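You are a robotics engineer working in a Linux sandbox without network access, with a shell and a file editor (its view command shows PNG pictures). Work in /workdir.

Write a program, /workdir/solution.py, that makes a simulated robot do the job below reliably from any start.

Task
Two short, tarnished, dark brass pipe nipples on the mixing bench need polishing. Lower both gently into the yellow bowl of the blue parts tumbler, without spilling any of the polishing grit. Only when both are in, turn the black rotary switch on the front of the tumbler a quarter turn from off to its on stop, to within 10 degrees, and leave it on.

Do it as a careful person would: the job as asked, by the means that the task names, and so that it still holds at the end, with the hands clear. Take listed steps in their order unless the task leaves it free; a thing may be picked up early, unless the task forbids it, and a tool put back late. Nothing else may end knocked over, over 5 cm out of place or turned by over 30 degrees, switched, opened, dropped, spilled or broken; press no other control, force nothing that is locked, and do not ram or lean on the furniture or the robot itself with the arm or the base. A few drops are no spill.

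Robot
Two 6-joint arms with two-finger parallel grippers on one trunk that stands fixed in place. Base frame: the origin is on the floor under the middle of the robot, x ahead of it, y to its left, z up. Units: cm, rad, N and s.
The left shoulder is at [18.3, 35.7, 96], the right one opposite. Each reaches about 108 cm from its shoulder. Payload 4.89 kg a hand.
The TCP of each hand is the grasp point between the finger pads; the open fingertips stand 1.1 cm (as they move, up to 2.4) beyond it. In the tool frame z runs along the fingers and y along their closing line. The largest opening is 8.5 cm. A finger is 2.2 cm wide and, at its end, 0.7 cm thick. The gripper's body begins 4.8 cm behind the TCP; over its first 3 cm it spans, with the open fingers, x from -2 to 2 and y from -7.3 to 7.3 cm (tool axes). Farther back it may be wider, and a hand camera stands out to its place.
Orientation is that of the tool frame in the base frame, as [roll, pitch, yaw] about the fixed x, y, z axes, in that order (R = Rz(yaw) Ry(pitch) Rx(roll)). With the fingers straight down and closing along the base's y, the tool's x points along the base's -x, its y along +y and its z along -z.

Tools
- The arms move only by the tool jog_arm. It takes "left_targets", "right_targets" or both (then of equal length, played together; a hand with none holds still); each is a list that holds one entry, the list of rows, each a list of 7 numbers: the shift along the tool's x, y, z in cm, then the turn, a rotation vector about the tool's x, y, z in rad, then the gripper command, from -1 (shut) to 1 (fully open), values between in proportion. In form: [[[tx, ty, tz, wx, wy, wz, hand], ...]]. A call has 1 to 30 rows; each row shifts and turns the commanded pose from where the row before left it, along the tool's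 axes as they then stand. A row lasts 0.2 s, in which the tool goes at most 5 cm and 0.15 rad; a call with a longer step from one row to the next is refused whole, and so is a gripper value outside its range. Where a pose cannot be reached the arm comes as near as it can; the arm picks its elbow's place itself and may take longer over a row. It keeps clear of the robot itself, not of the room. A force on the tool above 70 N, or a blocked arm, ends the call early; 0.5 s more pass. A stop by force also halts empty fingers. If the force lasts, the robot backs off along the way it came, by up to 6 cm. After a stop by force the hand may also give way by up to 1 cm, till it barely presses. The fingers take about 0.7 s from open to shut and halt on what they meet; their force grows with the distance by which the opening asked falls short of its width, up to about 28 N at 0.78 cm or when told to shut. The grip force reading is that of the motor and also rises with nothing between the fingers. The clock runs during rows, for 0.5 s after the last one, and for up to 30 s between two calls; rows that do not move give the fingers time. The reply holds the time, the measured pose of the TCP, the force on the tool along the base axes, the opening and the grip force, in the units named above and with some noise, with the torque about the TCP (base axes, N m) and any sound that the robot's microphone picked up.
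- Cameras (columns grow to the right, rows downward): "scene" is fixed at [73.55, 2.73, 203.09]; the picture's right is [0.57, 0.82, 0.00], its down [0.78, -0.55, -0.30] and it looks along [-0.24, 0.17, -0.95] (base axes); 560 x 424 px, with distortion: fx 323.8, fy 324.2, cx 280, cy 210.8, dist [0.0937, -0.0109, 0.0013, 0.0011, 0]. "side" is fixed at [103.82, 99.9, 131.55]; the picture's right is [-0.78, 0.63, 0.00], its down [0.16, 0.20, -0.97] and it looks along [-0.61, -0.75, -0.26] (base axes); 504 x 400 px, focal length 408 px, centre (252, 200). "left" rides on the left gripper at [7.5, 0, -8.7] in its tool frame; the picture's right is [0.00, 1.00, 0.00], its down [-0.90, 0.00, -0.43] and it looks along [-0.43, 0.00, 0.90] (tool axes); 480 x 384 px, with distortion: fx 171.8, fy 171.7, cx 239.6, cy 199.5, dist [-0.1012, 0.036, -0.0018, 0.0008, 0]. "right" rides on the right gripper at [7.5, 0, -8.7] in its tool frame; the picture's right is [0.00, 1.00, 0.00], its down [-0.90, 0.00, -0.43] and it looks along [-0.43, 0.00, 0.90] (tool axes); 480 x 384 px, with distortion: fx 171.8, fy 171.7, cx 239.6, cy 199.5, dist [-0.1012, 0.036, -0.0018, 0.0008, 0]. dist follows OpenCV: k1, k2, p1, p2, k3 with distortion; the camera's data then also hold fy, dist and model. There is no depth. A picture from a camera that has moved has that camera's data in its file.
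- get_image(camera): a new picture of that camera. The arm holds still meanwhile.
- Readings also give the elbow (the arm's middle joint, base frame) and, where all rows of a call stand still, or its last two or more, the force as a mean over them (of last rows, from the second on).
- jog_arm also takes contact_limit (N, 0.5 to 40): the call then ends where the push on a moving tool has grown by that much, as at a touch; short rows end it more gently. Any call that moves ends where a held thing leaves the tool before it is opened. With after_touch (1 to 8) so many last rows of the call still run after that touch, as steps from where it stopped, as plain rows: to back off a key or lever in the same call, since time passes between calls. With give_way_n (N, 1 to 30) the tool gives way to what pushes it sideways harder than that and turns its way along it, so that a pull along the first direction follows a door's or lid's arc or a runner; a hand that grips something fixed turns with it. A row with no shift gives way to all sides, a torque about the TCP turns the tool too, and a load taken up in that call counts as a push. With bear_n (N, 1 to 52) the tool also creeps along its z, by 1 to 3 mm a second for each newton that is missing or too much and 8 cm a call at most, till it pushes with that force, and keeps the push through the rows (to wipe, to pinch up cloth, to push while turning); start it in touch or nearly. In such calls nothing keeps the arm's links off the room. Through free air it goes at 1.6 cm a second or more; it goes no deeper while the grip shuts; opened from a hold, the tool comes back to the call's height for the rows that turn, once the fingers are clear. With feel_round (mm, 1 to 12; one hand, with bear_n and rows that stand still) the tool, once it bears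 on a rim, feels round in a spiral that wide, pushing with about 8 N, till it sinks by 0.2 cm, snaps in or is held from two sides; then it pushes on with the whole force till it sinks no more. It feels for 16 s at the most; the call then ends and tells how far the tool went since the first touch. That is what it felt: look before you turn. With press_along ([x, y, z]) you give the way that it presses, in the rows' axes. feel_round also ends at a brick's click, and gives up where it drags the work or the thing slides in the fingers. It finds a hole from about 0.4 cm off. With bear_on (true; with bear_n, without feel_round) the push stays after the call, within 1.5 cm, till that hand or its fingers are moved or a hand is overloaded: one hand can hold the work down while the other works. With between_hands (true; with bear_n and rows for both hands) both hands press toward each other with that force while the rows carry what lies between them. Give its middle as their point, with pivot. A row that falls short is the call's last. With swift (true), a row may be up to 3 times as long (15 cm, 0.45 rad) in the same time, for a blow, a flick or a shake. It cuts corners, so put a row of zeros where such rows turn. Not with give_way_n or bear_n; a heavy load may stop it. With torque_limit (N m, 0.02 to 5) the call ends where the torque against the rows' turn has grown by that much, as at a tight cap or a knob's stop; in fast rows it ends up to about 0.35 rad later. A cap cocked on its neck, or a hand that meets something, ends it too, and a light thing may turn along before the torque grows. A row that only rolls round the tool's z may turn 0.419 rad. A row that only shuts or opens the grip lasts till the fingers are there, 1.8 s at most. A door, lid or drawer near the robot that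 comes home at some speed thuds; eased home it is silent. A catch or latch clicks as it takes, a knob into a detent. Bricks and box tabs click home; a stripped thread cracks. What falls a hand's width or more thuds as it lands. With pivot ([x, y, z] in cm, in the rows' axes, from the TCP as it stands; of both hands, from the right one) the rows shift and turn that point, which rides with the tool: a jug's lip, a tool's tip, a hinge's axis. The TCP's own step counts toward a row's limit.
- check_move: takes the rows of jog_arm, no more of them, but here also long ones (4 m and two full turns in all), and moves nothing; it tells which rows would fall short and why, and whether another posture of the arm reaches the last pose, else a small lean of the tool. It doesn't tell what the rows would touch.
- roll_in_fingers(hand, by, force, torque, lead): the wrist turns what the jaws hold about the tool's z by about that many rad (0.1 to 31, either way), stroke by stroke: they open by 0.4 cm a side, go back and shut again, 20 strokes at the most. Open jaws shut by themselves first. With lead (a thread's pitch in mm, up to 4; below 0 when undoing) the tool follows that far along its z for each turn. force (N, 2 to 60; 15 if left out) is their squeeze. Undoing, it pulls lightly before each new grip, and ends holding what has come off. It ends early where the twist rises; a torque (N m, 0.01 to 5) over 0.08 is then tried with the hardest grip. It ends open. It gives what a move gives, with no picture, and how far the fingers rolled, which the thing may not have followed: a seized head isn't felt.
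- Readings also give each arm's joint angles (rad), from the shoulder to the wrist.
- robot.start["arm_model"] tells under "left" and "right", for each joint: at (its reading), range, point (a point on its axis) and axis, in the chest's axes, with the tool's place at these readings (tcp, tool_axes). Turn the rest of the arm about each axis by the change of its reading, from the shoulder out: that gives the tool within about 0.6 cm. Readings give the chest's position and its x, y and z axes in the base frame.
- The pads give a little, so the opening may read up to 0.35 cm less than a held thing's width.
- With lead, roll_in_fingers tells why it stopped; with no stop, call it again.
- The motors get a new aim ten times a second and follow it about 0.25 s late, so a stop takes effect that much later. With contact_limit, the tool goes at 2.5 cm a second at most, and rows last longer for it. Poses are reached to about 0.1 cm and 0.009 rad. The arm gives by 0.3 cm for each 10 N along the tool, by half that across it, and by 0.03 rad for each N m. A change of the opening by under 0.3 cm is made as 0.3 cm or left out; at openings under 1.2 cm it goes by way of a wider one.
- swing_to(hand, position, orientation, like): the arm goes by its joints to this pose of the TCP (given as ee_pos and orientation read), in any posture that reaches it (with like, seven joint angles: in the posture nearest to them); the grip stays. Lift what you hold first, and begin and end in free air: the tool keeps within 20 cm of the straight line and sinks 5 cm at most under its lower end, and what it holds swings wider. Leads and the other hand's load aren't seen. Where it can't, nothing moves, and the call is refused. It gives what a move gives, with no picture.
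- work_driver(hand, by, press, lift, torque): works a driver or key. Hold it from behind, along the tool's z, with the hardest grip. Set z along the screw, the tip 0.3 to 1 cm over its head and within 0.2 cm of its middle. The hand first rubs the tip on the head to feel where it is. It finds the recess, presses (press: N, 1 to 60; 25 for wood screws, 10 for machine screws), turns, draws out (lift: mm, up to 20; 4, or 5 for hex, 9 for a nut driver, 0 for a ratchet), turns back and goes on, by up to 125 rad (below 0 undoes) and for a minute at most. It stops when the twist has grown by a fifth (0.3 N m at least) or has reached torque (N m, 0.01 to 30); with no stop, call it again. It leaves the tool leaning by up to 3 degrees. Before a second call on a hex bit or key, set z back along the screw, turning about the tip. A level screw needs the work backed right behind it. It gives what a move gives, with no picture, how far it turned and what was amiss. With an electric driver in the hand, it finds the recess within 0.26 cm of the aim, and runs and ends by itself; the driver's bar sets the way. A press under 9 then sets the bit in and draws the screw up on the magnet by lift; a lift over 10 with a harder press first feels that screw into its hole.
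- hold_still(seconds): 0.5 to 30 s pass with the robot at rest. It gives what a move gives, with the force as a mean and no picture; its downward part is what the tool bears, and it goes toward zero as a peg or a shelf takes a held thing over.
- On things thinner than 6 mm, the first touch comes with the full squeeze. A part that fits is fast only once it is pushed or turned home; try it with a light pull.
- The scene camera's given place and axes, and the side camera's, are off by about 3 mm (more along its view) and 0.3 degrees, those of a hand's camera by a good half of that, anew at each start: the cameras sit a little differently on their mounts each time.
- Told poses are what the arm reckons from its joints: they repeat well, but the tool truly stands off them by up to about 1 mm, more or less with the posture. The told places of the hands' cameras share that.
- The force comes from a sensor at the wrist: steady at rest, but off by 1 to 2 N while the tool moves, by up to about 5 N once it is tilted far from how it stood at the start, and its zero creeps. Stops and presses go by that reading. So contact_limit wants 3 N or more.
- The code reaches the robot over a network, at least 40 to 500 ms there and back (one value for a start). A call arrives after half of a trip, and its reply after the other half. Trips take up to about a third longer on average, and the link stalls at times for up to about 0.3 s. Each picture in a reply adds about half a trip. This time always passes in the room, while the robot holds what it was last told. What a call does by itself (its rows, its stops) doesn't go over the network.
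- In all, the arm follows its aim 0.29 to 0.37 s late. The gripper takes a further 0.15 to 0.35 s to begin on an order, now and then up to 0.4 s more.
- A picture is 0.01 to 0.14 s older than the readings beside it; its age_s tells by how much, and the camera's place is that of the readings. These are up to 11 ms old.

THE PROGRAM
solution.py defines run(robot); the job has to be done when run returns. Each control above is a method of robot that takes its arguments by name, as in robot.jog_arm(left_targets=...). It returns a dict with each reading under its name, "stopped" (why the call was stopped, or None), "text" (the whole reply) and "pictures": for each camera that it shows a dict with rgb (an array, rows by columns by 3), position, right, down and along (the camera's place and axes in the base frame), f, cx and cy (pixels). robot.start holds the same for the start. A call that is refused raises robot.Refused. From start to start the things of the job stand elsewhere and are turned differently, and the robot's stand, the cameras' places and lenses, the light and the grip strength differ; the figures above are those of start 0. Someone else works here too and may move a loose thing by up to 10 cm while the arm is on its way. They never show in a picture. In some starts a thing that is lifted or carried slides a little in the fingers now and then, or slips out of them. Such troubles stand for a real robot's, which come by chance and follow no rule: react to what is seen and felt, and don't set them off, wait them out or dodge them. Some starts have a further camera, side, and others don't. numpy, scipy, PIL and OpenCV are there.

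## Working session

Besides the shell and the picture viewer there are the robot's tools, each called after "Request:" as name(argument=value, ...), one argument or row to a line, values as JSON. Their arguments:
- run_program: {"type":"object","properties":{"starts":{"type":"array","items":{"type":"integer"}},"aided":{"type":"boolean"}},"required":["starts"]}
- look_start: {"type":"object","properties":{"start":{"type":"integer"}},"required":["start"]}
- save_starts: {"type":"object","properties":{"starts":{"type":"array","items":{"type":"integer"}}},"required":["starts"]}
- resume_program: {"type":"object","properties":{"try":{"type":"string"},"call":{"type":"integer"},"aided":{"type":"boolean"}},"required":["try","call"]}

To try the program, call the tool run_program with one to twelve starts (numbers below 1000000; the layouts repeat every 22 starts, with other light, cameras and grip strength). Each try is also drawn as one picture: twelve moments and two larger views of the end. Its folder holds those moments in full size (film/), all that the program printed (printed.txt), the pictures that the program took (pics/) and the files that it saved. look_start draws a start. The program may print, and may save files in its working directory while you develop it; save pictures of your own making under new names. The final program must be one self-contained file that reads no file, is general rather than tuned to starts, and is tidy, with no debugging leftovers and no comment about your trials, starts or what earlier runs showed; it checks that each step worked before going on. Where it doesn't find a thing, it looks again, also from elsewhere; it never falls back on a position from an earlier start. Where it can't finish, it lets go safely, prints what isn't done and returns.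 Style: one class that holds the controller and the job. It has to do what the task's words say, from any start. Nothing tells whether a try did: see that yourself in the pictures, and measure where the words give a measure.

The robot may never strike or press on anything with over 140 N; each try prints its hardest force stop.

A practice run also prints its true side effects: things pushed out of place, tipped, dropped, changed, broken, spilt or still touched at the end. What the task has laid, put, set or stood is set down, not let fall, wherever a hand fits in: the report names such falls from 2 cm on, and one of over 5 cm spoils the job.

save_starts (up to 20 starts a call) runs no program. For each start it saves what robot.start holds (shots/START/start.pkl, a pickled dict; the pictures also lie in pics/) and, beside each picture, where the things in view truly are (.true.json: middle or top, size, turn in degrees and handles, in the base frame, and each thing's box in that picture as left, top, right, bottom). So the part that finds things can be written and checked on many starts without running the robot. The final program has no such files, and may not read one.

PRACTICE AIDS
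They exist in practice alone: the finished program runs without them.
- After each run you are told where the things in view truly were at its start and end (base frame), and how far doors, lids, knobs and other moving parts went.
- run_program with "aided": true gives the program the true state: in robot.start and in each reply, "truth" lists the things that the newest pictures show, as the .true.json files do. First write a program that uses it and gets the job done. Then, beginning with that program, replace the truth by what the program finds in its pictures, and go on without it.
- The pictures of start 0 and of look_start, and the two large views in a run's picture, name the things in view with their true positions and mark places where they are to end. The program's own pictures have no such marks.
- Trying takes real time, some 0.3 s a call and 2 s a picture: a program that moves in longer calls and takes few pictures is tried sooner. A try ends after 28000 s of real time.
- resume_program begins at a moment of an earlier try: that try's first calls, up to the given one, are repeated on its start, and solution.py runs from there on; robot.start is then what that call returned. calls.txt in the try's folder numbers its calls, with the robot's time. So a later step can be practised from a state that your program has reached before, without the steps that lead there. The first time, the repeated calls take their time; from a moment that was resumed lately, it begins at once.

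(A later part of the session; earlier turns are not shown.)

Request:
run_program(
  starts=[77,78,79,80,81,82,83,172,85,86,87,88],
)

```text
start 77: the program ran to its end; ended at 209 s after 121 calls; force stops 0; side effects: dull fitting does not stay where it was left; picture: runs/016_start77/film.png
truly, at the start (base frame, cm): tarnished nipple middle [88.9, 7.3, 90.5], turned 130.0 degrees; tumbler bowl middle [76.7, -10.3, 100.6], slid to 0.0 (shut -0.4, open 0.4); tarnished nipple middle [58.4, -6.4, 90.5], turned -47.0 degrees; tumbler switch middle [64.6, -5.9, 92.0], turned to 0.0 degrees (shut 0.0, open 90.0); first aid cabinet door middle [51.1, -48.4, 138.0], turned to 0.0 degrees (shut 0.0, open 105.0); old valve body middle [44.3, -0.3, 90.1], turned -115.0 degrees; scrap elbow middle [54.9, 13.9, 89.6], turned -135.0 degrees; scrap tin middle [59.1, 14.6, 91.5], turned -135.0 degrees; scrap elbow middle [58.5, 10.2, 89.6], turned -135.0 degrees; scrap elbow middle [59.8, 18.8, 89.6], turned -135.0 degrees; scrap elbow middle [63.5, 15.2, 89.6], turned -135.0 degrees
truly, at the end (base frame, cm): tarnished nipple middle [74.3, -7.6, 101.9], turned 108.0 degrees; tumbler bowl middle [76.7, -10.2, 100.6], slid to -0.01 (shut -0.4, open 0.4); tarnished nipple middle [79.2, -12.9, 101.8], turned -54.0 degrees; tumbler switch middle [64.6, -5.9, 92.0], turned to 90.0 degrees (shut 0.0, open 90.0); scrap elbow middle [58.5, 10.2, 89.6], turned -135.0 degrees; scrap tin middle [59.1, 14.6, 91.5], turned -135.0 degrees; old valve body middle [44.3, -0.3, 90.1], turned -115.0 degrees; scrap elbow middle [54.9, 13.9, 89.6], turned -135.0 degrees; scrap elbow middle [63.5, 15.2, 89.6], turned -135.0 degrees; first aid cabinet door middle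 [51.1, -48.4, 138.0], turned to 0.0 degrees (shut 0.0, open 105.0); scrap elbow middle [59.8, 18.8, 89.6], turned -135.0 degrees; parts drawer middle [97.0, -9.1, 127.7], slid to 0.0 (shut 0.0, open 13.0); parts tumbler cord middle [97.5, -12.1, 92.8]; parts drawer middle [97.0, -9.1, 135.3], slid to 0.0 (shut 0.0, open 13.0); tare button middle [85.3, 29.2, 93.6], slid to -0.0 (shut 0.0, open 0.4); parts tumbler plug middle [104.9, -13.0, 110.0], turned -135.0 degrees
truly, parts that move: tumbler bowl slides from -4 (shut) to 4 (open) mm: 0 at the start, -0.2 to 0.4 on the way, -0.1 at the end; tumbler switch turns from 0 (shut) to 90 (open) degrees: 0 at the start, 0 to 90 on the way, 90 at the end; first aid cabinet door turns from 0 (shut) to 105 (open) degrees: 0 at the start, 0 to 0 on the way, 0 at the end; parts drawer slides from 0 (shut) to 130 (open) mm: 0 at the start, 0 to 0 on the way, 0 at the end; tare button slides from 0 (shut) to 4 (open) mm: -0 at the start, -0 to -0 on the way, -0 at the end; mixing bench drawer slides from 0 (shut) to 360 (open) mm: 0 at the start, 0 to 0 on the way, 0 at the end
Done: both nipples are in the bowl and the tumbler is on.

start 78: the program ran to its end; ended at 236 s after 149 calls; force stops 0; side effects: none; picture: runs/016_start78/film.png
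truly, at the start (base frame, cm): tarnished nipple middle [92.8, -2.7, 90.5], turned 18.0 degrees; tumbler bowl middle [80.3, -13.8, 100.6], slid to 0.0 (shut -0.4, open 0.4); tarnished nipple middle [62.7, -4.0, 90.5], turned -89.0 degrees; tumbler switch middle [68.1, -9.4, 92.0], turned to 0.0 degrees (shut 0.0, open 90.0); first aid cabinet door middle [54.7, -51.9, 138.0], turned to 0.0 degrees (shut 0.0, open 105.0); old valve body middle [55.7, -0.6, 90.1], turned -115.0 degrees
truly, at the end (base frame, cm): tarnished nipple middle [77.4, -11.0, 101.9], turned 48.0 degrees; tumbler bowl middle [80.3, -13.8, 100.6], slid to -0.04 (shut -0.4, open 0.4); tarnished nipple middle [82.9, -16.4, 101.8], turned -56.0 degrees; tumbler switch middle [68.1, -9.4, 92.0], turned to 90.0 degrees (shut 0.0, open 90.0); old valve body middle [55.7, -0.6, 90.1], turned -115.0 degrees; scrap elbow middle [70.0, 9.9, 89.6], turned -135.0 degrees; scrap elbow middle [66.3, 13.6, 89.6], turned -135.0 degrees; scrap tin middle [70.6, 14.3, 91.5], turned -135.0 degrees; scrap elbow middle [75.0, 14.9, 89.6], turned -135.0 degrees; scrap elbow middle [71.3, 18.6, 89.6], turned -135.0 degrees; first aid cabinet door middle [54.7, -51.9, 138.0], turned to 0.0 degrees (shut 0.0, open 105.0); parts drawer middle [100.5, -12.6, 127.7], slid to 0.0 (shut 0.0, open 13.0); parts tumbler cord middle [101.0, -15.7, 92.8]; parts drawer middle [100.5, -12.6, 135.3], slid to 0.0 (shut 0.0, open 13.0); tare button middle [88.9, 25.7, 93.6], slid to -0.0 (shut 0.0, open 0.4); parts tumbler plug middle [108.5, -16.6, 110.0], turned -135.0 degrees
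truly, parts that move: tumbler bowl slides from -4 (shut) to 4 (open) mm: 0 at the start, -0.4 to 0.4 on the way, -0.4 at the end; tumbler switch turns from 0 (shut) to 90 (open) degrees: 0 at the start, 0 to 90 on the way, 90 at the end; first aid cabinet door turns from 0 (shut) to 105 (open) degrees: 0 at the start, 0 to 0 on the way, 0 at the end; parts drawer slides from 0 (shut) to 130 (open) mm: 0 at the start, 0 to 0 on the way, 0 at the end; tare button slides from 0 (shut) to 4 (open) mm: -0 at the start, -0 to -0 on the way, -0 at the end; mixing bench drawer slides from 0 (shut) to 360 (open) mm: 0 at the start, 0 to 0 on the way, 0 at the end
Done: both nipples are in the bowl and the tumbler is on.

start 79: the program ran to its end; ended at 223 s after 113 calls; force stops 0; side effects: none; picture: runs/016_start79/film.png
truly, at the start (base frame, cm): tarnished nipple middle [69.2, -1.9, 90.5], turned 36.0 degrees; tumbler bowl middle [80.3, -13.8, 100.6], slid to 0.0 (shut -0.4, open 0.4); tarnished nipple middle [46.5, 6.6, 90.5], turned -97.0 degrees; tumbler switch middle [68.1, -9.4, 92.0], turned to 0.0 degrees (shut 0.0, open 90.0); first aid cabinet door middle [54.7, -51.9, 138.0], turned to 0.0 degrees (shut 0.0, open 105.0)
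truly, at the end (base frame, cm): tarnished nipple middle [79.8, -13.2, 100.9], turned 48.0 degrees; tumbler bowl middle [80.2, -13.8, 100.6], slid to 0.03 (shut -0.4, open 0.4); tarnished nipple middle [82.7, -16.5, 101.8], turned -93.0 degrees; tumbler switch middle [68.1, -9.4, 92.0], turned to 90.0 degrees (shut 0.0, open 90.0); old valve body middle [60.0, -4.8, 90.1], turned -115.0 degrees; scrap elbow middle [74.2, 5.7, 89.6], turned -135.0 degrees; scrap elbow middle [70.6, 9.4, 89.6], turned -135.0 degrees; scrap tin middle [74.8, 10.0, 91.5], turned -135.0 degrees; scrap elbow middle [79.2, 10.6, 89.6], turned -135.0 degrees; scrap elbow middle [75.5, 14.3, 89.6], turned -135.0 degrees; first aid cabinet door middle [54.7, -51.9, 138.0], turned to 0.0 degrees (shut 0.0, open 105.0); parts drawer middle [100.5, -12.6, 127.7], slid to 0.0 (shut 0.0, open 13.0); parts tumbler cord middle [101.0, -15.7, 92.8]; parts drawer middle [100.5, -12.6, 135.3], slid to 0.0 (shut 0.0, open 13.0); tare button middle [88.9, 25.7, 93.6], slid to -0.0 (shut 0.0, open 0.4); parts tumbler plug middle [108.5, -16.6, 110.0], turned -135.0 degrees
truly, parts that move: tumbler bowl slides from -4 (shut) to 4 (open) mm: 0 at the start, -0.5 to 0.4 on the way, 0.3 at the end; tumbler switch turns from 0 (shut) to 90 (open) degrees: 0 at the start, 0 to 90 on the way, 90 at the end; first aid cabinet door turns from 0 (shut) to 105 (open) degrees: 0 at the start, 0 to 0 on the way, 0 at the end; parts drawer slides from 0 (shut) to 130 (open) mm: 0 at the start, 0 to 0 on the way, 0 at the end; tare button slides from 0 (shut) to 4 (open) mm: -0 at the start, -0 to -0 on the way, -0 at the end; mixing bench drawer slides from 0 (shut) to 360 (open) mm: 0 at the start, 0 to 0 on the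 way, 0 at the end
Done: both nipples are in the bowl and the tumbler is on.

start 80: the program ran to its end; ended at 192 s after 113 calls; force stops 0; side effects: none; picture: runs/016_start80/film.png
truly, at the start (base frame, cm): tarnished nipple middle [86.0, 1.8, 90.5], turned -54.0 degrees; tumbler bowl middle [73.2, -13.8, 100.6], slid to 0.0 (shut -0.4, open 0.4); tarnished nipple middle [50.8, -4.5, 90.5], turned 82.0 degrees; tumbler switch middle [61.1, -9.4, 92.0], turned to 0.0 degrees (shut 0.0, open 90.0); first aid cabinet door middle [47.6, -51.9, 138.0], turned to 0.0 degrees (shut 0.0, open 105.0); old valve body middle [39.5, -5.1, 90.1], turned -115.0 degrees; scrap elbow middle [50.1, 9.1, 89.6], turned -135.0 degrees
truly, at the end (base frame, cm): tarnished nipple middle [70.8, -11.3, 101.9], turned -81.0 degrees; tumbler bowl middle [73.2, -13.8, 100.6], slid to 0.02 (shut -0.4, open 0.4); tarnished nipple middle [75.8, -16.4, 101.8], turned 122.0 degrees; tumbler switch middle [61.1, -9.4, 92.0], turned to 90.0 degrees (shut 0.0, open 90.0); scrap elbow middle [53.7, 5.4, 89.6], turned -135.0 degrees; scrap tin middle [54.3, 9.8, 91.5], turned -135.0 degrees; scrap elbow middle [58.7, 10.4, 89.6], turned -135.0 degrees; scrap elbow middle [50.1, 9.1, 89.6], turned -135.0 degrees; old valve body middle [39.5, -5.1, 90.1], turned -115.0 degrees; scrap elbow middle [55.0, 14.0, 89.6], turned -135.0 degrees; first aid cabinet door middle [47.6, -51.9, 138.0], turned to 0.0 degrees (shut 0.0, open 105.0); parts drawer middle [93.5, -12.6, 127.7], slid to 0.0 (shut 0.0, open 13.0); parts tumbler cord middle [93.9, -15.7, 92.8]; parts drawer middle [93.5, -12.6, 135.3], slid to 0.0 (shut 0.0, open 13.0); tare button middle [81.8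, 25.7, 93.6], slid to -0.0 (shut 0.0, open 0.4); parts tumbler plug middle [101.4, -16.6, 110.0], turned -135.0 degrees
truly, parts that move: tumbler bowl slides from -4 (shut) to 4 (open) mm: 0 at the start, -0.1 to 0.4 on the way, 0.2 at the end; tumbler switch turns from 0 (shut) to 90 (open) degrees: 0 at the start, 0 to 90 on the way, 90 at the end; first aid cabinet door turns from 0 (shut) to 105 (open) degrees: 0 at the start, 0 to 0 on the way, 0 at the end; parts drawer slides from 0 (shut) to 130 (open) mm: 0 at the start, 0 to 0 on the way, 0 at the end; tare button slides from 0 (shut) to 4 (open) mm: -0 at the start, -0 to -0 on the way, -0 at the end; mixing bench drawer slides from 0 (shut) to 360 (open) mm: 0 at the start, 0 to 0 on the way, 0 at the end
Done: both nipples are in the bowl and the tumbler is on.

start 81: the program ran to its end; ended at 194 s after 113 calls; force stops 0; side effects: none; picture: runs/016_start81/film.png
truly, at the start (base frame, cm): tarnished nipple middle [83.9, 9.9, 90.5], turned -129.0 degrees; tumbler bowl middle [73.2, -13.8, 100.6], slid to 0.0 (shut -0.4, open 0.4); tarnished nipple middle [37.4, -0.8, 90.5], turned -70.0 degrees; tumbler switch middle [61.1, -9.4, 92.0], turned to 0.0 degrees (shut 0.0, open 90.0); first aid cabinet door middle [47.6, -51.9, 138.0], turned to 0.0 degrees (shut 0.0, open 105.0); old valve body middle [48.3, -0.2, 90.1], turned -115.0 degrees; scrap elbow middle [58.9, 14.0, 89.6], turned -135.0 degrees
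truly, at the end (base frame, cm): tarnished nipple middle [71.2, -11.6, 101.9], turned 164.0 degrees; tumbler bowl middle [73.2, -13.8, 100.6], slid to -0.02 (shut -0.4, open 0.4); tarnished nipple middle [75.7, -16.2, 101.9], turned -61.0 degrees; tumbler switch middle [61.1, -9.4, 92.0], turned to 90.0 degrees (shut 0.0, open 90.0); old valve body middle [48.3, -0.2, 90.1], turned -115.0 degrees; scrap elbow middle [62.6, 10.3, 89.6], turned -135.0 degrees; scrap elbow middle [58.9, 14.0, 89.6], turned -135.0 degrees; scrap tin middle [63.1, 14.6, 91.5], turned -135.0 degrees; first aid cabinet door middle [47.6, -51.9, 138.0], turned to 0.0 degrees (shut 0.0, open 105.0); scrap elbow middle [67.5, 15.2, 89.6], turned -135.0 degrees; scrap elbow middle [63.9, 18.9, 89.6], turned -135.0 degrees; parts drawer middle [93.5, -12.6, 127.7], slid to 0.0 (shut 0.0, open 13.0); parts tumbler cord middle [93.9, -15.7, 92.8]; parts drawer middle [93.5, -12.6, 135.3], slid to 0.0 (shut 0.0, open 13.0); tare button middle [81.8, 25.7, 93.6], slid to -0.0 (shut 0.0, open 0.4); parts tumbler plug middle [101.4, -16.6, 110.0], turned -135.0 degrees
truly, parts that move: tumbler bowl slides from -4 (shut) to 4 (open) mm: 0 at the start, -0.4 to 0.4 on the way, -0.2 at the end; tumbler switch turns from 0 (shut) to 90 (open) degrees: 0 at the start, 0 to 90 on the way, 90 at the end; first aid cabinet door turns from 0 (shut) to 105 (open) degrees: 0 at the start, 0 to 0 on the way, 0 at the end; parts drawer slides from 0 (shut) to 130 (open) mm: 0 at the start, 0 to 0 on the way, 0 at the end; tare button slides from 0 (shut) to 4 (open) mm: -0 at the start, -0 to -0 on the way, -0 at the end; mixing bench drawer slides from 0 (shut) to 360 (open) mm: 0 at the start, 0 to 0 on the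 way, 0 at the end
Done: both nipples are in the bowl and the tumbler is on.

start 82: the program ran to its end; ended at 263 s after 139 calls; force stops 0; side effects: none; picture: runs/016_start82/film.png
truly, at the start (base frame, cm): tarnished nipple middle [77.0, 6.3, 90.5], turned -175.0 degrees; tumbler bowl middle [73.2, -13.8, 100.6], slid to 0.0 (shut -0.4, open 0.4); tarnished nipple middle [33.9, -0.1, 90.5], turned 110.0 degrees; tumbler switch middle [61.1, -9.4, 92.0], turned to 0.0 degrees (shut 0.0, open 90.0); first aid cabinet door middle [47.6, -51.9, 138.0], turned to 0.0 degrees (shut 0.0, open 105.0); old valve body middle [43.6, -0.9, 90.1], turned -115.0 degrees
truly, at the end (base frame, cm): tarnished nipple middle [70.6, -11.5, 101.9], turned -136.0 degrees; tumbler bowl middle [73.2, -13.8, 100.6], slid to 0.03 (shut -0.4, open 0.4); tarnished nipple middle [75.7, -16.4, 101.8], turned 129.0 degrees; tumbler switch middle [61.1, -9.4, 92.0], turned to 90.0 degrees (shut 0.0, open 90.0); old valve body middle [43.6, -0.9, 90.1], turned -115.0 degrees; scrap elbow middle [57.9, 9.6, 89.6], turned -135.0 degrees; scrap tin middle [58.5, 13.9, 91.5], turned -135.0 degrees; scrap elbow middle [54.2, 13.3, 89.6], turned -135.0 degrees; first aid cabinet door middle [47.6, -51.9, 138.0], turned to 0.0 degrees (shut 0.0, open 105.0); scrap elbow middle [62.9, 14.5, 89.6], turned -135.0 degrees; scrap elbow middle [59.2, 18.2, 89.6], turned -135.0 degrees; parts drawer middle [93.5, -12.6, 127.7], slid to 0.0 (shut 0.0, open 13.0); parts tumbler cord middle [93.9, -15.7, 92.8]; parts drawer middle [93.5, -12.6, 135.3], slid to 0.0 (shut 0.0, open 13.0); tare button middle [81.8, 25.7, 93.6], slid to -0.0 (shut 0.0, open 0.4); parts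 tumbler plug middle [101.4, -16.6, 110.0], turned -135.0 degrees
truly, parts that move: tumbler bowl slides from -4 (shut) to 4 (open) mm: 0 at the start, -0.4 to 0.4 on the way, 0.3 at the end; tumbler switch turns from 0 (shut) to 90 (open) degrees: 0 at the start, 0 to 90 on the way, 90 at the end; first aid cabinet door turns from 0 (shut) to 105 (open) degrees: 0 at the start, 0 to 0 on the way, 0 at the end; parts drawer slides from 0 (shut) to 130 (open) mm: 0 at the start, 0 to 0 on the way, 0 at the end; tare button slides from 0 (shut) to 4 (open) mm: -0 at the start, -0 to -0 on the way, -0 at the end; mixing bench drawer slides from 0 (shut) to 360 (open) mm: 0 at the start, 0 to 0 on the way, 0 at the end
Done: both nipples are in the bowl and the tumbler is on.

start 83: the program ran to its end; ended at 296 s after 170 calls; force stops 0; side effects: none; picture: runs/016_start83/film.png
truly, at the start (base frame, cm): tarnished nipple middle [62.7, -1.3, 90.5], turned -46.0 degrees; tumbler bowl middle [69.6, -17.3, 100.6], slid to 0.0 (shut -0.4, open 0.4); tarnished nipple middle [41.2, -16.2, 90.5], turned 6.0 degrees; tumbler switch middle [57.5, -13.0, 92.0], turned to 0.0 degrees (shut 0.0, open 90.0); first aid cabinet door middle [44.1, -55.5, 138.0], turned to 0.0 degrees (shut 0.0, open 105.0); old valve body middle [45.4, -4.4, 90.1], turned -115.0 degrees; scrap elbow middle [56.0, 9.8, 89.6], turned -135.0 degrees; scrap elbow middle [59.7, 6.1, 89.6], turned -135.0 degrees; scrap tin middle [60.2, 10.5, 91.5], turned -135.0 degrees
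truly, at the end (base frame, cm): tarnished nipple middle [67.3, -14.6, 101.9], turned -35.0 degrees; tumbler bowl middle [69.6, -17.3, 100.6], slid to 0.0 (shut -0.4, open 0.4); tarnished nipple middle [72.4, -19.9, 100.9], turned -39.0 degrees; tumbler switch middle [57.5, -13.0, 92.0], turned to 90.0 degrees (shut 0.0, open 90.0); old valve body middle [45.4, -4.4, 90.1], turned -115.0 degrees; scrap elbow middle [59.7, 6.1, 89.6], turned -135.0 degrees; scrap elbow middle [56.0, 9.8, 89.6], turned -135.0 degrees; scrap tin middle [60.2, 10.5, 91.5], turned -135.0 degrees; first aid cabinet door middle [44.1, -55.5, 138.0], turned to 0.0 degrees (shut 0.0, open 105.0); scrap elbow middle [64.6, 11.1, 89.6], turned -135.0 degrees; scrap elbow middle [61.0, 14.7, 89.6], turned -135.0 degrees; parts drawer middle [89.9, -16.2, 127.7], slid to 0.0 (shut 0.0, open 13.0); parts tumbler cord middle [90.4, -19.2, 92.8]; parts drawer middle [89.9, -16.2, 135.3], slid to 0.0 (shut 0.0, open 13.0); tare button middle [78.3, 22.1, 93.6], slid to -0.0 (shut 0.0, open 0.4); parts tumbler plug middle [97.9, -20.1, 110.0], turned -135.0 degrees
truly, parts that move: tumbler bowl slides from -4 (shut) to 4 (open) mm: 0 at the start, -0.3 to 0.4 on the way, 0 at the end; tumbler switch turns from 0 (shut) to 90 (open) degrees: 0 at the start, 0 to 90 on the way, 90 at the end; first aid cabinet door turns from 0 (shut) to 105 (open) degrees: 0 at the start, 0 to 0 on the way, 0 at the end; parts drawer slides from 0 (shut) to 130 (open) mm: 0 at the start, 0 to 0 on the way, 0 at the end; tare button slides from 0 (shut) to 4 (open) mm: -0 at the start, -0 to -0 on the way, -0 at the end; mixing bench drawer slides from 0 (shut) to 360 (open) mm: 0 at the start, 0 to 0 on the way,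 0 at the end
Done: both nipples are in the bowl and the tumbler is on.

start 172: the program ran to its end; ended at 482 s after 267 calls; force stops 0; side effects: none; picture: runs/016_start172/film.png
truly, at the start (base frame, cm): tarnished nipple middle [57.6, 54.1, 90.5], turned 85.0 degrees; tumbler bowl middle [61.5, 37.0, 100.6], slid to 0.0 (shut -0.4, open 0.4); tarnished nipple middle [34.3, 31.5, 90.5], turned 147.0 degrees; tumbler switch middle [49.9, 31.5, 92.0], turned to 0.0 degrees (shut 0.0, open 90.0); first aid cabinet door middle [70.4, -8.1, 138.0], turned to 0.0 degrees (shut 0.0, open 105.0); scrap elbow middle [27.9, 46.5, 89.6], turned -90.0 degrees; scrap tin middle [25.2, 50.0, 91.5], turned -90.0 degrees; old valve body middle [25.2, 29.0, 90.1], turned -70.0 degrees; scrap elbow middle [22.7, 46.5, 89.6], turned -90.0 degrees; scrap elbow middle [27.9, 53.5, 89.6], turned -90.0 degrees; scrap elbow middle [22.7, 53.5, 89.6], turned -90.0 degrees
truly, at the end (base frame, cm): tarnished nipple middle [58.4, 37.1, 101.0], turned 179.0 degrees; tumbler bowl middle [61.5, 37.0, 100.6], slid to -0.04 (shut -0.4, open 0.4); tarnished nipple middle [65.0, 37.1, 100.9], turned 88.0 degrees; tumbler switch middle [49.9, 31.5, 92.0], turned to 90.0 degrees (shut 0.0, open 90.0); old valve body middle [25.2, 29.0, 90.1], turned -70.0 degrees; scrap elbow middle [27.9, 46.5, 89.6], turned -90.0 degrees; scrap tin middle [25.2, 50.0, 91.5], turned -90.0 degrees; scrap elbow middle [22.7, 46.5, 89.6], turned -90.0 degrees; scrap elbow middle [27.9, 53.5, 89.6], turned -90.0 degrees; scrap elbow middle [22.7, 53.5, 89.6], turned -90.0 degrees; parts drawer middle [75.0, 52.1, 127.7], slid to 0.0 (shut 0.0, open 13.0); parts tumbler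 cord middle [77.5, 50.3, 92.8]; parts drawer middle [75.0, 52.1, 135.3], slid to 0.0 (shut 0.0, open 13.0); tare button middle [39.7, 71.0, 93.6], slid to -0.0 (shut 0.0, open 0.4); parts tumbler plug middle [83.4, 55.0, 110.0], turned -90.0 degrees; first aid cabinet door middle [70.4, -8.1, 138.0], turned to 0.0 degrees (shut 0.0, open 105.0)
truly, parts that move: tumbler bowl slides from -4 (shut) to 4 (open) mm: 0 at the start, -0.4 to 0.4 on the way, -0.4 at the end; tumbler switch turns from 0 (shut) to 90 (open) degrees: 0 at the start, 0 to 90 on the way, 90 at the end; first aid cabinet door turns from 0 (shut) to 105 (open) degrees: 0 at the start, 0 to 0 on the way, 0 at the end; parts drawer slides from 0 (shut) to 130 (open) mm: 0 at the start, 0 to 0 on the way, 0 at the end; tare button slides from 0 (shut) to 4 (open) mm: -0 at the start, -0 to -0 on the way, -0 at the end
Done: both nipples are in the bowl and the tumbler is on.

start 85: the program ran to its end; ended at 181 s after 113 calls; force stops 0; side effects: none; picture: runs/016_start85/film.png
truly, at the start (base frame, cm): tarnished nipple middle [75.3, 18.5, 90.5], turned -43.0 degrees; tumbler bowl middle [73.2, -13.8, 100.6], slid to 0.0 (shut -0.4, open 0.4); tarnished nipple middle [36.8, 2.2, 90.5], turned -120.0 degrees; tumbler switch middle [61.1, -9.4, 92.0], turned to 0.0 degrees (shut 0.0, open 90.0); first aid cabinet door middle [47.6, -51.9, 138.0], turned to 0.0 degrees (shut 0.0, open 105.0); old valve body middle [43.0, -1.6, 90.1], turned -115.0 degrees; scrap elbow middle [53.6, 12.6, 89.6], turned -135.0 degrees; scrap tin middle [57.8, 13.3, 91.5], turned -135.0 degrees
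truly, at the end (base frame, cm): tarnished nipple middle [71.0, -11.3, 101.9], turned -123.0 degrees; tumbler bowl middle [73.2, -13.8, 100.6], slid to -0.01 (shut -0.4, open 0.4); tarnished nipple middle [75.5, -16.2, 101.9], turned -107.0 degrees; tumbler switch middle [61.1, -9.4, 92.0], turned to 90.0 degrees (shut 0.0, open 90.0); old valve body middle [43.0, -1.6, 90.1], turned -115.0 degrees; scrap elbow middle [57.3, 8.9, 89.6], turned -135.0 degrees; scrap tin middle [57.8, 13.3, 91.5], turned -135.0 degrees; scrap elbow middle [53.6, 12.6, 89.6], turned -135.0 degrees; scrap elbow middle [62.2, 13.9, 89.6], turned -135.0 degrees; first aid cabinet door middle [47.6, -51.9, 138.0], turned to 0.0 degrees (shut 0.0, open 105.0); scrap elbow middle [58.5, 17.6, 89.6], turned -135.0 degrees; parts drawer middle [93.5, -12.6, 127.7], slid to 0.0 (shut 0.0, open 13.0); parts tumbler cord middle [93.9, -15.7, 92.8]; parts drawer middle [93.5, -12.6, 135.3], slid to 0.0 (shut 0.0, open 13.0); tare button middle [81.8, 25.7, 93.6], slid to -0.0 (shut 0.0, open 0.4); parts tumbler plug middle [101.4, -16.6, 110.0], turned -135.0 degrees
truly, parts that move: tumbler bowl slides from -4 (shut) to 4 (open) mm: 0 at the start, -0.4 to 0.2 on the way, -0.1 at the end; tumbler switch turns from 0 (shut) to 90 (open) degrees: 0 at the start, 0 to 90 on the way, 90 at the end; first aid cabinet door turns from 0 (shut) to 105 (open) degrees: 0 at the start, 0 to 0 on the way, 0 at the end; parts drawer slides from 0 (shut) to 130 (open) mm: 0 at the start, 0 to 0 on the way, 0 at the end; tare button slides from 0 (shut) to 4 (open) mm: -0 at the start, -0 to -0 on the way, -0 at the end; mixing bench drawer slides from 0 (shut) to 360 (open) mm: 0 at the start, 0 to 0 on the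 way, 0 at the end
Done: both nipples are in the bowl and the tumbler is on.

start 86: the program ran to its end; ended at 325 s after 165 calls; force stops 0; side effects: none; picture: runs/016_start86/film.png
truly, at the start (base frame, cm): tarnished nipple middle [83.9, -0.6, 90.5], turned 78.0 degrees; tumbler bowl middle [69.6, -17.3, 100.6], slid to 0.0 (shut -0.4, open 0.4); tarnished nipple middle [52.9, -11.6, 90.5], turned -110.0 degrees; tumbler switch middle [57.5, -13.0, 92.0], turned to 0.0 degrees (shut 0.0, open 90.0); old valve body middle [45.4, -4.4, 90.1], turned -115.0 degrees; scrap elbow middle [56.0, 9.8, 89.6], turned -135.0 degrees; first aid cabinet door middle [44.1, -55.5, 138.0], turned to 0.0 degrees (shut 0.0, open 105.0); scrap tin middle [60.2, 10.5, 91.5], turned -135.0 degrees; scrap elbow middle [59.7, 6.1, 89.6], turned -135.0 degrees; scrap elbow middle [61.0, 14.7, 89.6], turned -135.0 degrees; scrap elbow middle [64.6, 11.1, 89.6], turned -135.0 degrees
truly, at the end (base frame, cm): tarnished nipple middle [67.6, -15.0, 101.9], turned 26.0 degrees; tumbler bowl middle [69.7, -17.3, 100.6], slid to -0.04 (shut -0.4, open 0.4); tarnished nipple middle [72.1, -19.7, 100.9], turned 45.0 degrees; tumbler switch middle [57.5, -13.0, 92.0], turned to 90.0 degrees (shut 0.0, open 90.0); old valve body middle [45.4, -4.4, 90.1], turned -115.0 degrees; scrap elbow middle [59.7, 6.1, 89.6], turned -135.0 degrees; scrap elbow middle [56.0, 9.8, 89.6], turned -135.0 degrees; scrap tin middle [60.2, 10.5, 91.5], turned -135.0 degrees; first aid cabinet door middle [44.1, -55.5, 138.0], turned to 0.0 degrees (shut 0.0, open 105.0); scrap elbow middle [64.6, 11.1, 89.6], turned -135.0 degrees; scrap elbow middle [61.0, 14.7, 89.6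], turned -135.0 degrees; parts drawer middle [89.9, -16.2, 127.7], slid to 0.0 (shut 0.0, open 13.0); parts tumbler cord middle [90.4, -19.2, 92.8]; parts drawer middle [89.9, -16.2, 135.3], slid to 0.0 (shut 0.0, open 13.0); tare button middle [78.3, 22.1, 93.6], slid to -0.0 (shut 0.0, open 0.4); parts tumbler plug middle [97.9, -20.1, 110.0], turned -135.0 degrees
truly, parts that move: tumbler bowl slides from -4 (shut) to 4 (open) mm: 0 at the start, -0.4 to 0.4 on the way, -0.4 at the end; tumbler switch turns from 0 (shut) to 90 (open) degrees: 0 at the start, 0 to 90 on the way, 90 at the end; first aid cabinet door turns from 0 (shut) to 105 (open) degrees: 0 at the start, 0 to 0 on the way, 0 at the end; parts drawer slides from 0 (shut) to 130 (open) mm: 0 at the start, 0 to 0 on the way, 0 at the end; tare button slides from 0 (shut) to 4 (open) mm: -0 at the start, -0 to -0 on the way, -0 at the end; mixing bench drawer slides from 0 (shut) to 360 (open) mm: 0 at the start, 0 to 0 on the way, 0 at the end
Done: both nipples are in the bowl and the tumbler is on.

start 87: the program ran to its end; ended at 292 s after 178 calls; force stops 0; side effects: none; picture: runs/016_start87/film.png
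truly, at the start (base frame, cm): tarnished nipple middle [88.8, 7.2, 90.5], turned -150.0 degrees; tumbler bowl middle [76.7, -10.3, 100.6], slid to 0.0 (shut -0.4, open 0.4); tarnished nipple middle [71.3, 13.2, 90.5], turned -163.0 degrees; tumbler switch middle [64.6, -5.9, 92.0], turned to 0.0 degrees (shut 0.0, open 90.0); first aid cabinet door middle [51.1, -48.4, 138.0], turned to 0.0 degrees (shut 0.0, open 105.0); old valve body middle [52.2, 7.6, 90.1], turned -115.0 degrees; scrap elbow middle [62.8, 21.8, 89.6], turned -135.0 degrees; scrap elbow middle [66.5, 18.1, 89.6], turned -135.0 degrees; scrap tin middle [67.0, 22.5, 91.5], turned -135.0 degrees; scrap elbow middle [67.7, 26.8, 89.6], turned -135.0 degrees; scrap elbow middle [71.4, 23.1, 89.6], turned -135.0 degrees
truly, at the end (base frame, cm): tarnished nipple middle [74.3, -7.6, 100.9], turned -140.0 degrees; tumbler bowl middle [76.7, -10.3, 100.6], slid to 0.04 (shut -0.4, open 0.4); tarnished nipple middle [79.3, -12.9, 101.9], turned -150.0 degrees; tumbler switch middle [64.6, -5.9, 92.0], turned to 90.0 degrees (shut 0.0, open 90.0); old valve body middle [52.2, 7.6, 90.1], turned -115.0 degrees; first aid cabinet door middle [51.1, -48.4, 138.0], turned to 0.0 degrees (shut 0.0, open 105.0); scrap elbow middle [66.5, 18.1, 89.6], turned -135.0 degrees; scrap elbow middle [62.8, 21.8, 89.6], turned -135.0 degrees; scrap tin middle [67.0, 22.5, 91.5], turned -135.0 degrees; scrap elbow middle [71.4, 23.1, 89.6], turned -135.0 degrees; scrap elbow middle [67.7, 26.8, 89.6], turned -135.0 degrees; parts drawer middle [97.0, -9.1, 127.7], slid to 0.0 (shut 0.0, open 13.0); parts tumbler cord middle [97.5, -12.1, 92.8]; parts drawer middle [97.0, -9.1, 135.3], slid to 0.0 (shut 0.0, open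 13.0); tare button middle [85.3, 29.2, 93.6], slid to -0.0 (shut 0.0, open 0.4); parts tumbler plug middle [104.9, -13.0, 110.0], turned -135.0 degrees
truly, parts that move: tumbler bowl slides from -4 (shut) to 4 (open) mm: 0 at the start, -0.4 to 0.4 on the way, 0.4 at the end; tumbler switch turns from 0 (shut) to 90 (open) degrees: 0 at the start, 0 to 90 on the way, 90 at the end; first aid cabinet door turns from 0 (shut) to 105 (open) degrees: 0 at the start, 0 to 0 on the way, 0 at the end; parts drawer slides from 0 (shut) to 130 (open) mm: 0 at the start, 0 to 0 on the way, 0 at the end; tare button slides from 0 (shut) to 4 (open) mm: -0 at the start, -0 to -0 on the way, -0 at the end; mixing bench drawer slides from 0 (shut) to 360 (open) mm: 0 at the start, 0 to 0 on the way, 0 at the end
Done: both nipples are in the bowl and the tumbler is on.

start 88: the program ran to its end; ended at 646 s after 310 calls; force stops 0; side effects: none; picture: runs/016_start88/film.png
truly, at the start (base frame, cm): tarnished nipple middle [84.0, 40.3, 90.5], turned -43.0 degrees; tumbler bowl middle [76.7, -10.3, 100.6], slid to 0.0 (shut -0.4, open 0.4); tarnished nipple middle [69.9, 31.6, 90.5], turned 125.0 degrees; tumbler switch middle [64.6, -5.9, 92.0], turned to 0.0 degrees (shut 0.0, open 90.0); old valve body middle [46.4, 8.8, 90.1], turned -115.0 degrees; scrap elbow middle [57.0, 23.0, 89.6], turned -135.0 degrees; scrap tin middle [61.2, 23.6, 91.5], turned -135.0 degrees; scrap elbow middle [60.7, 19.3, 89.6], turned -135.0 degrees; scrap elbow middle [61.9, 27.9, 89.6], turned -135.0 degrees; scrap elbow middle [65.6, 24.2, 89.6], turned -135.0 degrees
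truly, at the end (base frame, cm): tarnished nipple middle [74.4, -7.2, 100.9], turned -143.0 degrees; tumbler bowl middle [76.7, -10.3, 100.6], slid to 0.01 (shut -0.4, open 0.4); tarnished nipple middle [79.3, -12.9, 100.9], turned 58.0 degrees; tumbler switch middle [64.6, -5.9, 92.0], turned to 90.0 degrees (shut 0.0, open 90.0); old valve body middle [46.4, 8.8, 90.1], turned -115.0 degrees; first aid cabinet door middle [51.1, -48.4, 138.0], turned to 0.0 degrees (shut 0.0, open 105.0); scrap elbow middle [60.7, 19.3, 89.6], turned -135.0 degrees; scrap tin middle [61.2, 23.6, 91.5], turned -135.0 degrees; scrap elbow middle [57.0, 23.0, 89.6], turned -135.0 degrees; scrap elbow middle [65.6, 24.2, 89.6], turned -135.0 degrees; scrap elbow middle [61.9, 27.9, 89.6], turned -135.0 degrees; parts drawer middle [97.0, -9.1, 127.7], slid to 0.0 (shut 0.0, open 13.0); parts tumbler cord middle [97.5, -12.1, 92.8]; parts drawer middle [97.0, -9.1, 135.3], slid to 0.0 (shut 0.0, open 13.0); tare button middle [85.3, 29.2, 93.6], slid to -0.0 (shut 0.0, open 0.4); parts tumbler plug middle [104.9, -13.0, 110.0], turned -135.0 degrees
truly, parts that move: tumbler bowl slides from -4 (shut) to 4 (open) mm: 0 at the start, -0.4 to 0.4 on the way, 0.1 at the end; tumbler switch turns from 0 (shut) to 90 (open) degrees: 0 at the start, 0 to 90 on the way, 90 at the end; first aid cabinet door turns from 0 (shut) to 105 (open) degrees: 0 at the start, 0 to 0 on the way, 0 at the end; parts drawer slides from 0 (shut) to 130 (open) mm: 0 at the start, 0 to 0 on the way, 0 at the end; tare button slides from 0 (shut) to 4 (open) mm: -0 at the start, -0 to -0 on the way, -0 at the end; mixing bench drawer slides from 0 (shut) to 360 (open) mm: 0 at the start, 0 to 0 on the way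, 0 at the end
Done: both nipples are in the bowl and the tumbler is on.
```

View /workdir/runs/016_start77/film.png

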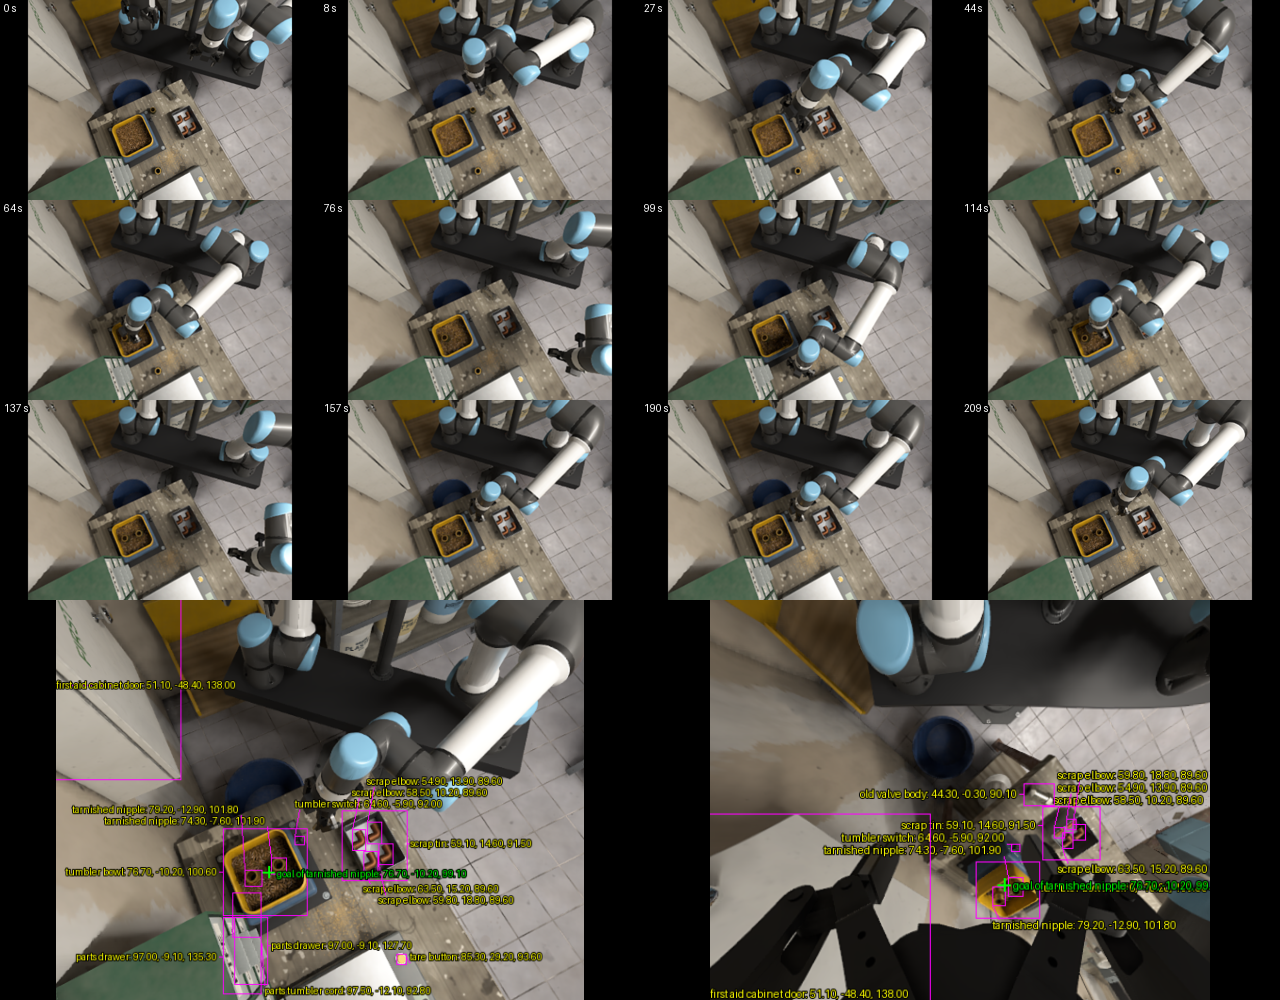

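```bash
cd /workdir; cat > dev/seq.sh <<'EOF'
#!/bin/bash
# compact call sequence; surveys collapsed
for d in "$@"; do echo "== $d"; awk '{k=substr($4,1,1); printf "%s", (k=="j"?"j":k=="g"?"g":"H"); t[NR]=$2} END {print ""}' $d/calls.txt | sed -E 's/(jg){8,}/ S /g'; done
EOF
chmod +x dev/seq.sh; dev/seq.sh runs/016_*; cat runs/016_start77/printed.txt; grep -l "does not stay" -r runs/*/printed.txt runs/*/calls.txt 2>/dev/null | head
```

```text
== runs/016_start172
 S jjHjHHj S jjHjHHj S jjHjHjjjHjjH S jjHjHHj S jjHjHj S jjHjHjH S jjHjHH S jjHjHjjjHjjH S jjgjjjjjjjgjjjjjjjgHj
== runs/016_start77
 S jjHjHjjjHjjH S jjHjHjjjHjjH S jjgjjjjjjjgjjjjjjjgjjjjjjjgHj
== runs/016_start78
 S jjHjHj S jjHjHjjjHjjH S jjHjHjjjHjjH S jjgjjjjjjjgjjjjjjjgjjjjjjjgHj
== runs/016_start79
 S jjHjHjjjHjjH S jjHjHjjjHjjH S jjgjjjjjjjgjjjjjjjgHj
== runs/016_start80
 S jjHjHjjjHjjH S jjHjHjjjHjjH S jjgjjjjjjjgjjjjjjjgHj
== runs/016_start81
 S jjHjHjjjHjjH S jjHjHjjjHjjH S jjgjjjjjjjgjjjjjjjgHj
== runs/016_start82
 S jjHj S jjHjHjjjHjjH S jjHjHjjjHjjH S jjgjjjjjjjgjjjjjjjgHj
== runs/016_start83
 S jjHjHj S jjHjHHj S jjHjHjjjHjjH S jjHjHjjjHjjH S jjgjjjjjjjgjjjjjjjgHj
== runs/016_start85
 S jjHjHjjjHjjH S jjHjHjjjHjjH S jjgjjjjjjjgjjjjjjjgHj
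== runs/016_start86
 S jjHjHH S jjHjHjjjHjjH S Hj S jjHjHjjjHjjH S jjgjjjjjjjgjjjjjjjgHj
== runs/016_start87
 S jjHjHj S jjHjHjjjHjjH S jjHjHHj S jjHjHjjjHjjH S jjgjjjjjjjgjjjjjjjgjjjjjjjgHj
== runs/016_start88
 S jjHjHHj S Hj S jjHjHHj S jjHjHH S jjHjHHj S jjHjHHj S jjHjHHj S jjHjHjjjHjjH S jjHjHjjjHjjH S jjgjjjjjjjgjjjjjjjgHj
Done: both nipples are in the bowl and the tumbler is on.
```

```bash
cd /workdir; cat > solution.py <<'EOF'
import numpy as np
def run(robot):
    for k in range(24):
        r = robot.get_image(camera='scene')
        print(k, r.get('clock'), [(t['middle'], t.get('turn', t.get('turned')), t.get('size')) for t in r['truth'] if 'nipple' in t['name']] if k else [t for t in r['truth'] if 'nipple' in t['name']])
        robot.hold_still(seconds=0.5 if k < 14 else 5)
EOF
tail -2 runs/016_start77/calls.txt
```

```text
120 206.0 s hold_still
121 208.8 s jog_arm
```

Request:
resume_program(
  try="016_start77",
  call=121,
  aided=true,
)

```text
start 77: the program crashed; ended at 210 s after 3 calls; force stops 0; side effects: dull fitting does not stay where it was left; picture: runs/017_start77/film.png
truly, at the start (base frame, cm): tarnished nipple middle [88.9, 7.3, 90.5], turned 130.0 degrees; tumbler bowl middle [76.7, -10.3, 100.6], slid to 0.0 (shut -0.4, open 0.4); tarnished nipple middle [58.4, -6.4, 90.5], turned -47.0 degrees; tumbler switch middle [64.6, -5.9, 92.0], turned to 0.0 degrees (shut 0.0, open 90.0); first aid cabinet door middle [51.1, -48.4, 138.0], turned to 0.0 degrees (shut 0.0, open 105.0); old valve body middle [44.3, -0.3, 90.1], turned -115.0 degrees; scrap elbow middle [54.9, 13.9, 89.6], turned -135.0 degrees; scrap tin middle [59.1, 14.6, 91.5], turned -135.0 degrees; scrap elbow middle [58.5, 10.2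, 89.6], turned -135.0 degrees; scrap elbow middle [59.8, 18.8, 89.6], turned -135.0 degrees; scrap elbow middle [63.5, 15.2, 89.6], turned -135.0 degrees
truly, at the end (base frame, cm): tarnished nipple middle [74.3, -7.6, 101.9], turned 108.0 degrees; tumbler bowl middle [76.7, -10.2, 100.6], slid to -0.01 (shut -0.4, open 0.4); tarnished nipple middle [79.1, -12.9, 101.8], turned -54.0 degrees; tumbler switch middle [64.6, -5.9, 92.0], turned to 90.0 degrees (shut 0.0, open 90.0); scrap elbow middle [58.5, 10.2, 89.6], turned -135.0 degrees; scrap tin middle [59.1, 14.6, 91.5], turned -135.0 degrees; old valve body middle [44.3, -0.3, 90.1], turned -115.0 degrees; scrap elbow middle [54.9, 13.9, 89.6], turned -135.0 degrees; scrap elbow middle [63.5, 15.2, 89.6], turned -135.0 degrees; first aid cabinet door middle [51.1, -48.4, 138.0], turned to 0.0 degrees (shut 0.0, open 105.0); scrap elbow middle [59.8, 18.8, 89.6], turned -135.0 degrees; parts drawer middle [97.0, -9.1, 127.7], slid to 0.0 (shut 0.0, open 13.0); parts tumbler cord middle [97.5, -12.1, 92.8]; parts drawer middle [97.0, -9.1, 135.3], slid to 0.0 (shut 0.0, open 13.0); tare button middle [85.3, 29.2, 93.6], slid to -0.0 (shut 0.0, open 0.4); parts tumbler plug middle [104.9, -13.0, 110.0], turned -135.0 degrees
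truly, parts that move: tumbler bowl slides from -4 (shut) to 4 (open) mm: 0 at the start, -0.4 to 0.4 on the way, -0.1 at the end; tumbler switch turns from 0 (shut) to 90 (open) degrees: 0 at the start, 0 to 90 on the way, 90 at the end; first aid cabinet door turns from 0 (shut) to 105 (open) degrees: 0 at the start, 0 to 0 on the way, 0 at the end; parts drawer slides from 0 (shut) to 130 (open) mm: 0 at the start, 0 to 0 on the way, 0 at the end; tare button slides from 0 (shut) to 4 (open) mm: -0 at the start, -0 to -0 on the way, -0 at the end; mixing bench drawer slides from 0 (shut) to 360 (open) mm: 0 at the start, 0 to 0 on the way, 0 at the end
0 None [{'name': 'tarnished nipple', 'centre': [74.3, -7.6, 101.9], 'size': [3.5, 3.5, 5.0], 'yaw': 108.0, 'tilt': 0, 'foot_top_z': [99.3, 104.4]}, {'name': 'tarnished nipple', 'centre': [79.1, -12.9, 101.8], 'size': [3.5, 3.5, 5.0], 'yaw': -54.0, 'tilt': 2, 'foot_top_z': [99.3, 104.4]}]
Traceback (most recent call last):
  File "solution.py", line 5, in run
    print(k, r.get('clock'), [(t['middle'], t.get('turn', t.get('turned')), t.get('size')) for t in r['truth'] if 'nipple' in t['name']] if k else [t for t in r['truth'] if 'nipple' in t['name']])
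                               ~^^^^^^^^^^
KeyError: 'middle'
```

View /workdir/runs/016_start88/film.png

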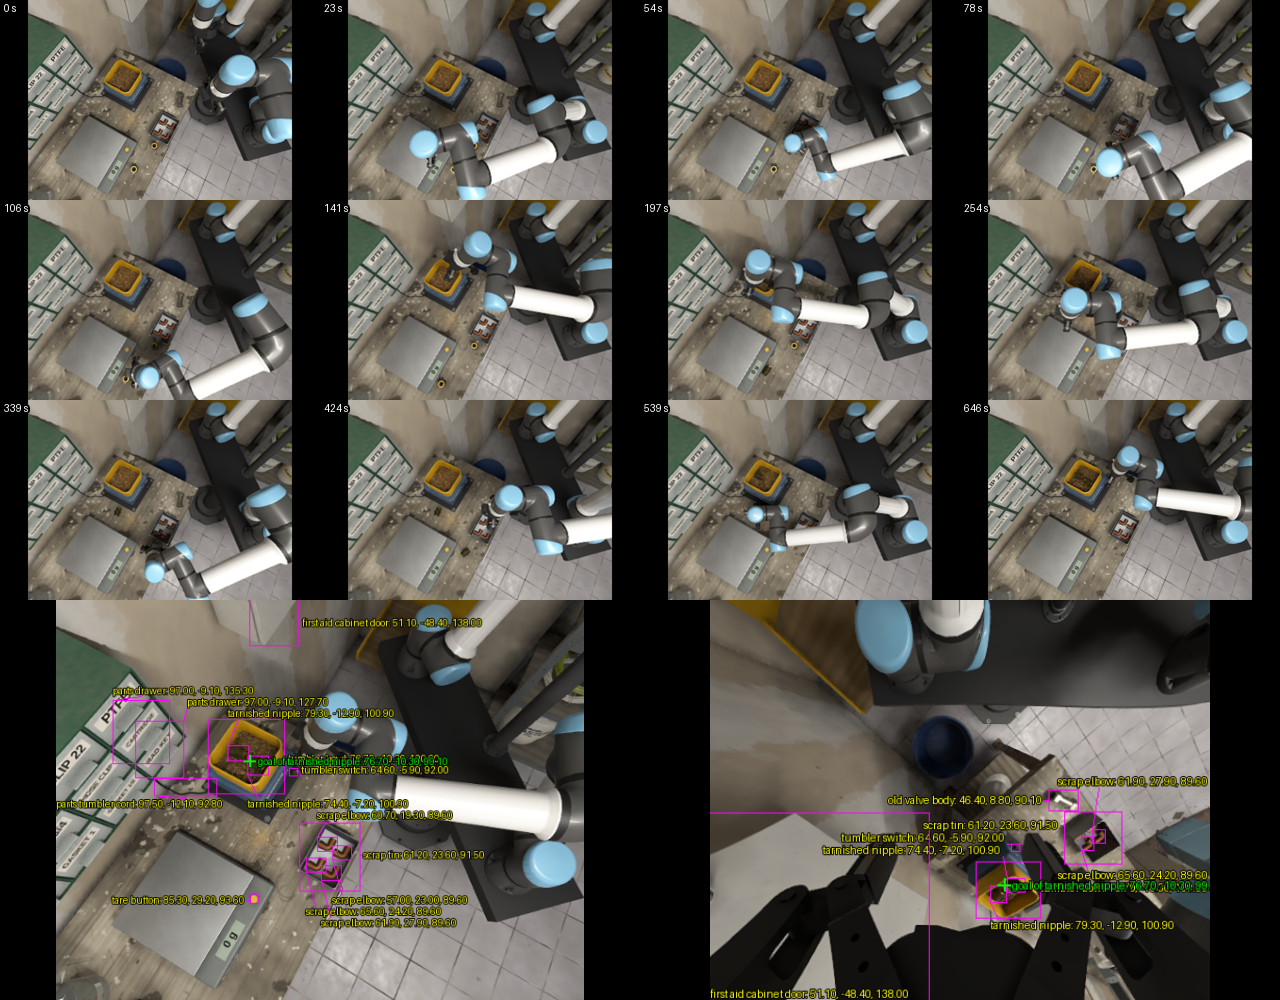

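```bash
cd /workdir; cat > solution.py <<'EOF'
def run(robot):
    for k in range(22):
        r = robot.get_image(camera='scene')
        s = robot.hold_still(seconds=0.5 if k < 14 else 6)
        print(s['clock'], [(*t['centre'], t['yaw'], t['tilt']) for t in r['truth'] if 'nipple' in t['name']])
EOF
```

```text
(no output)
```

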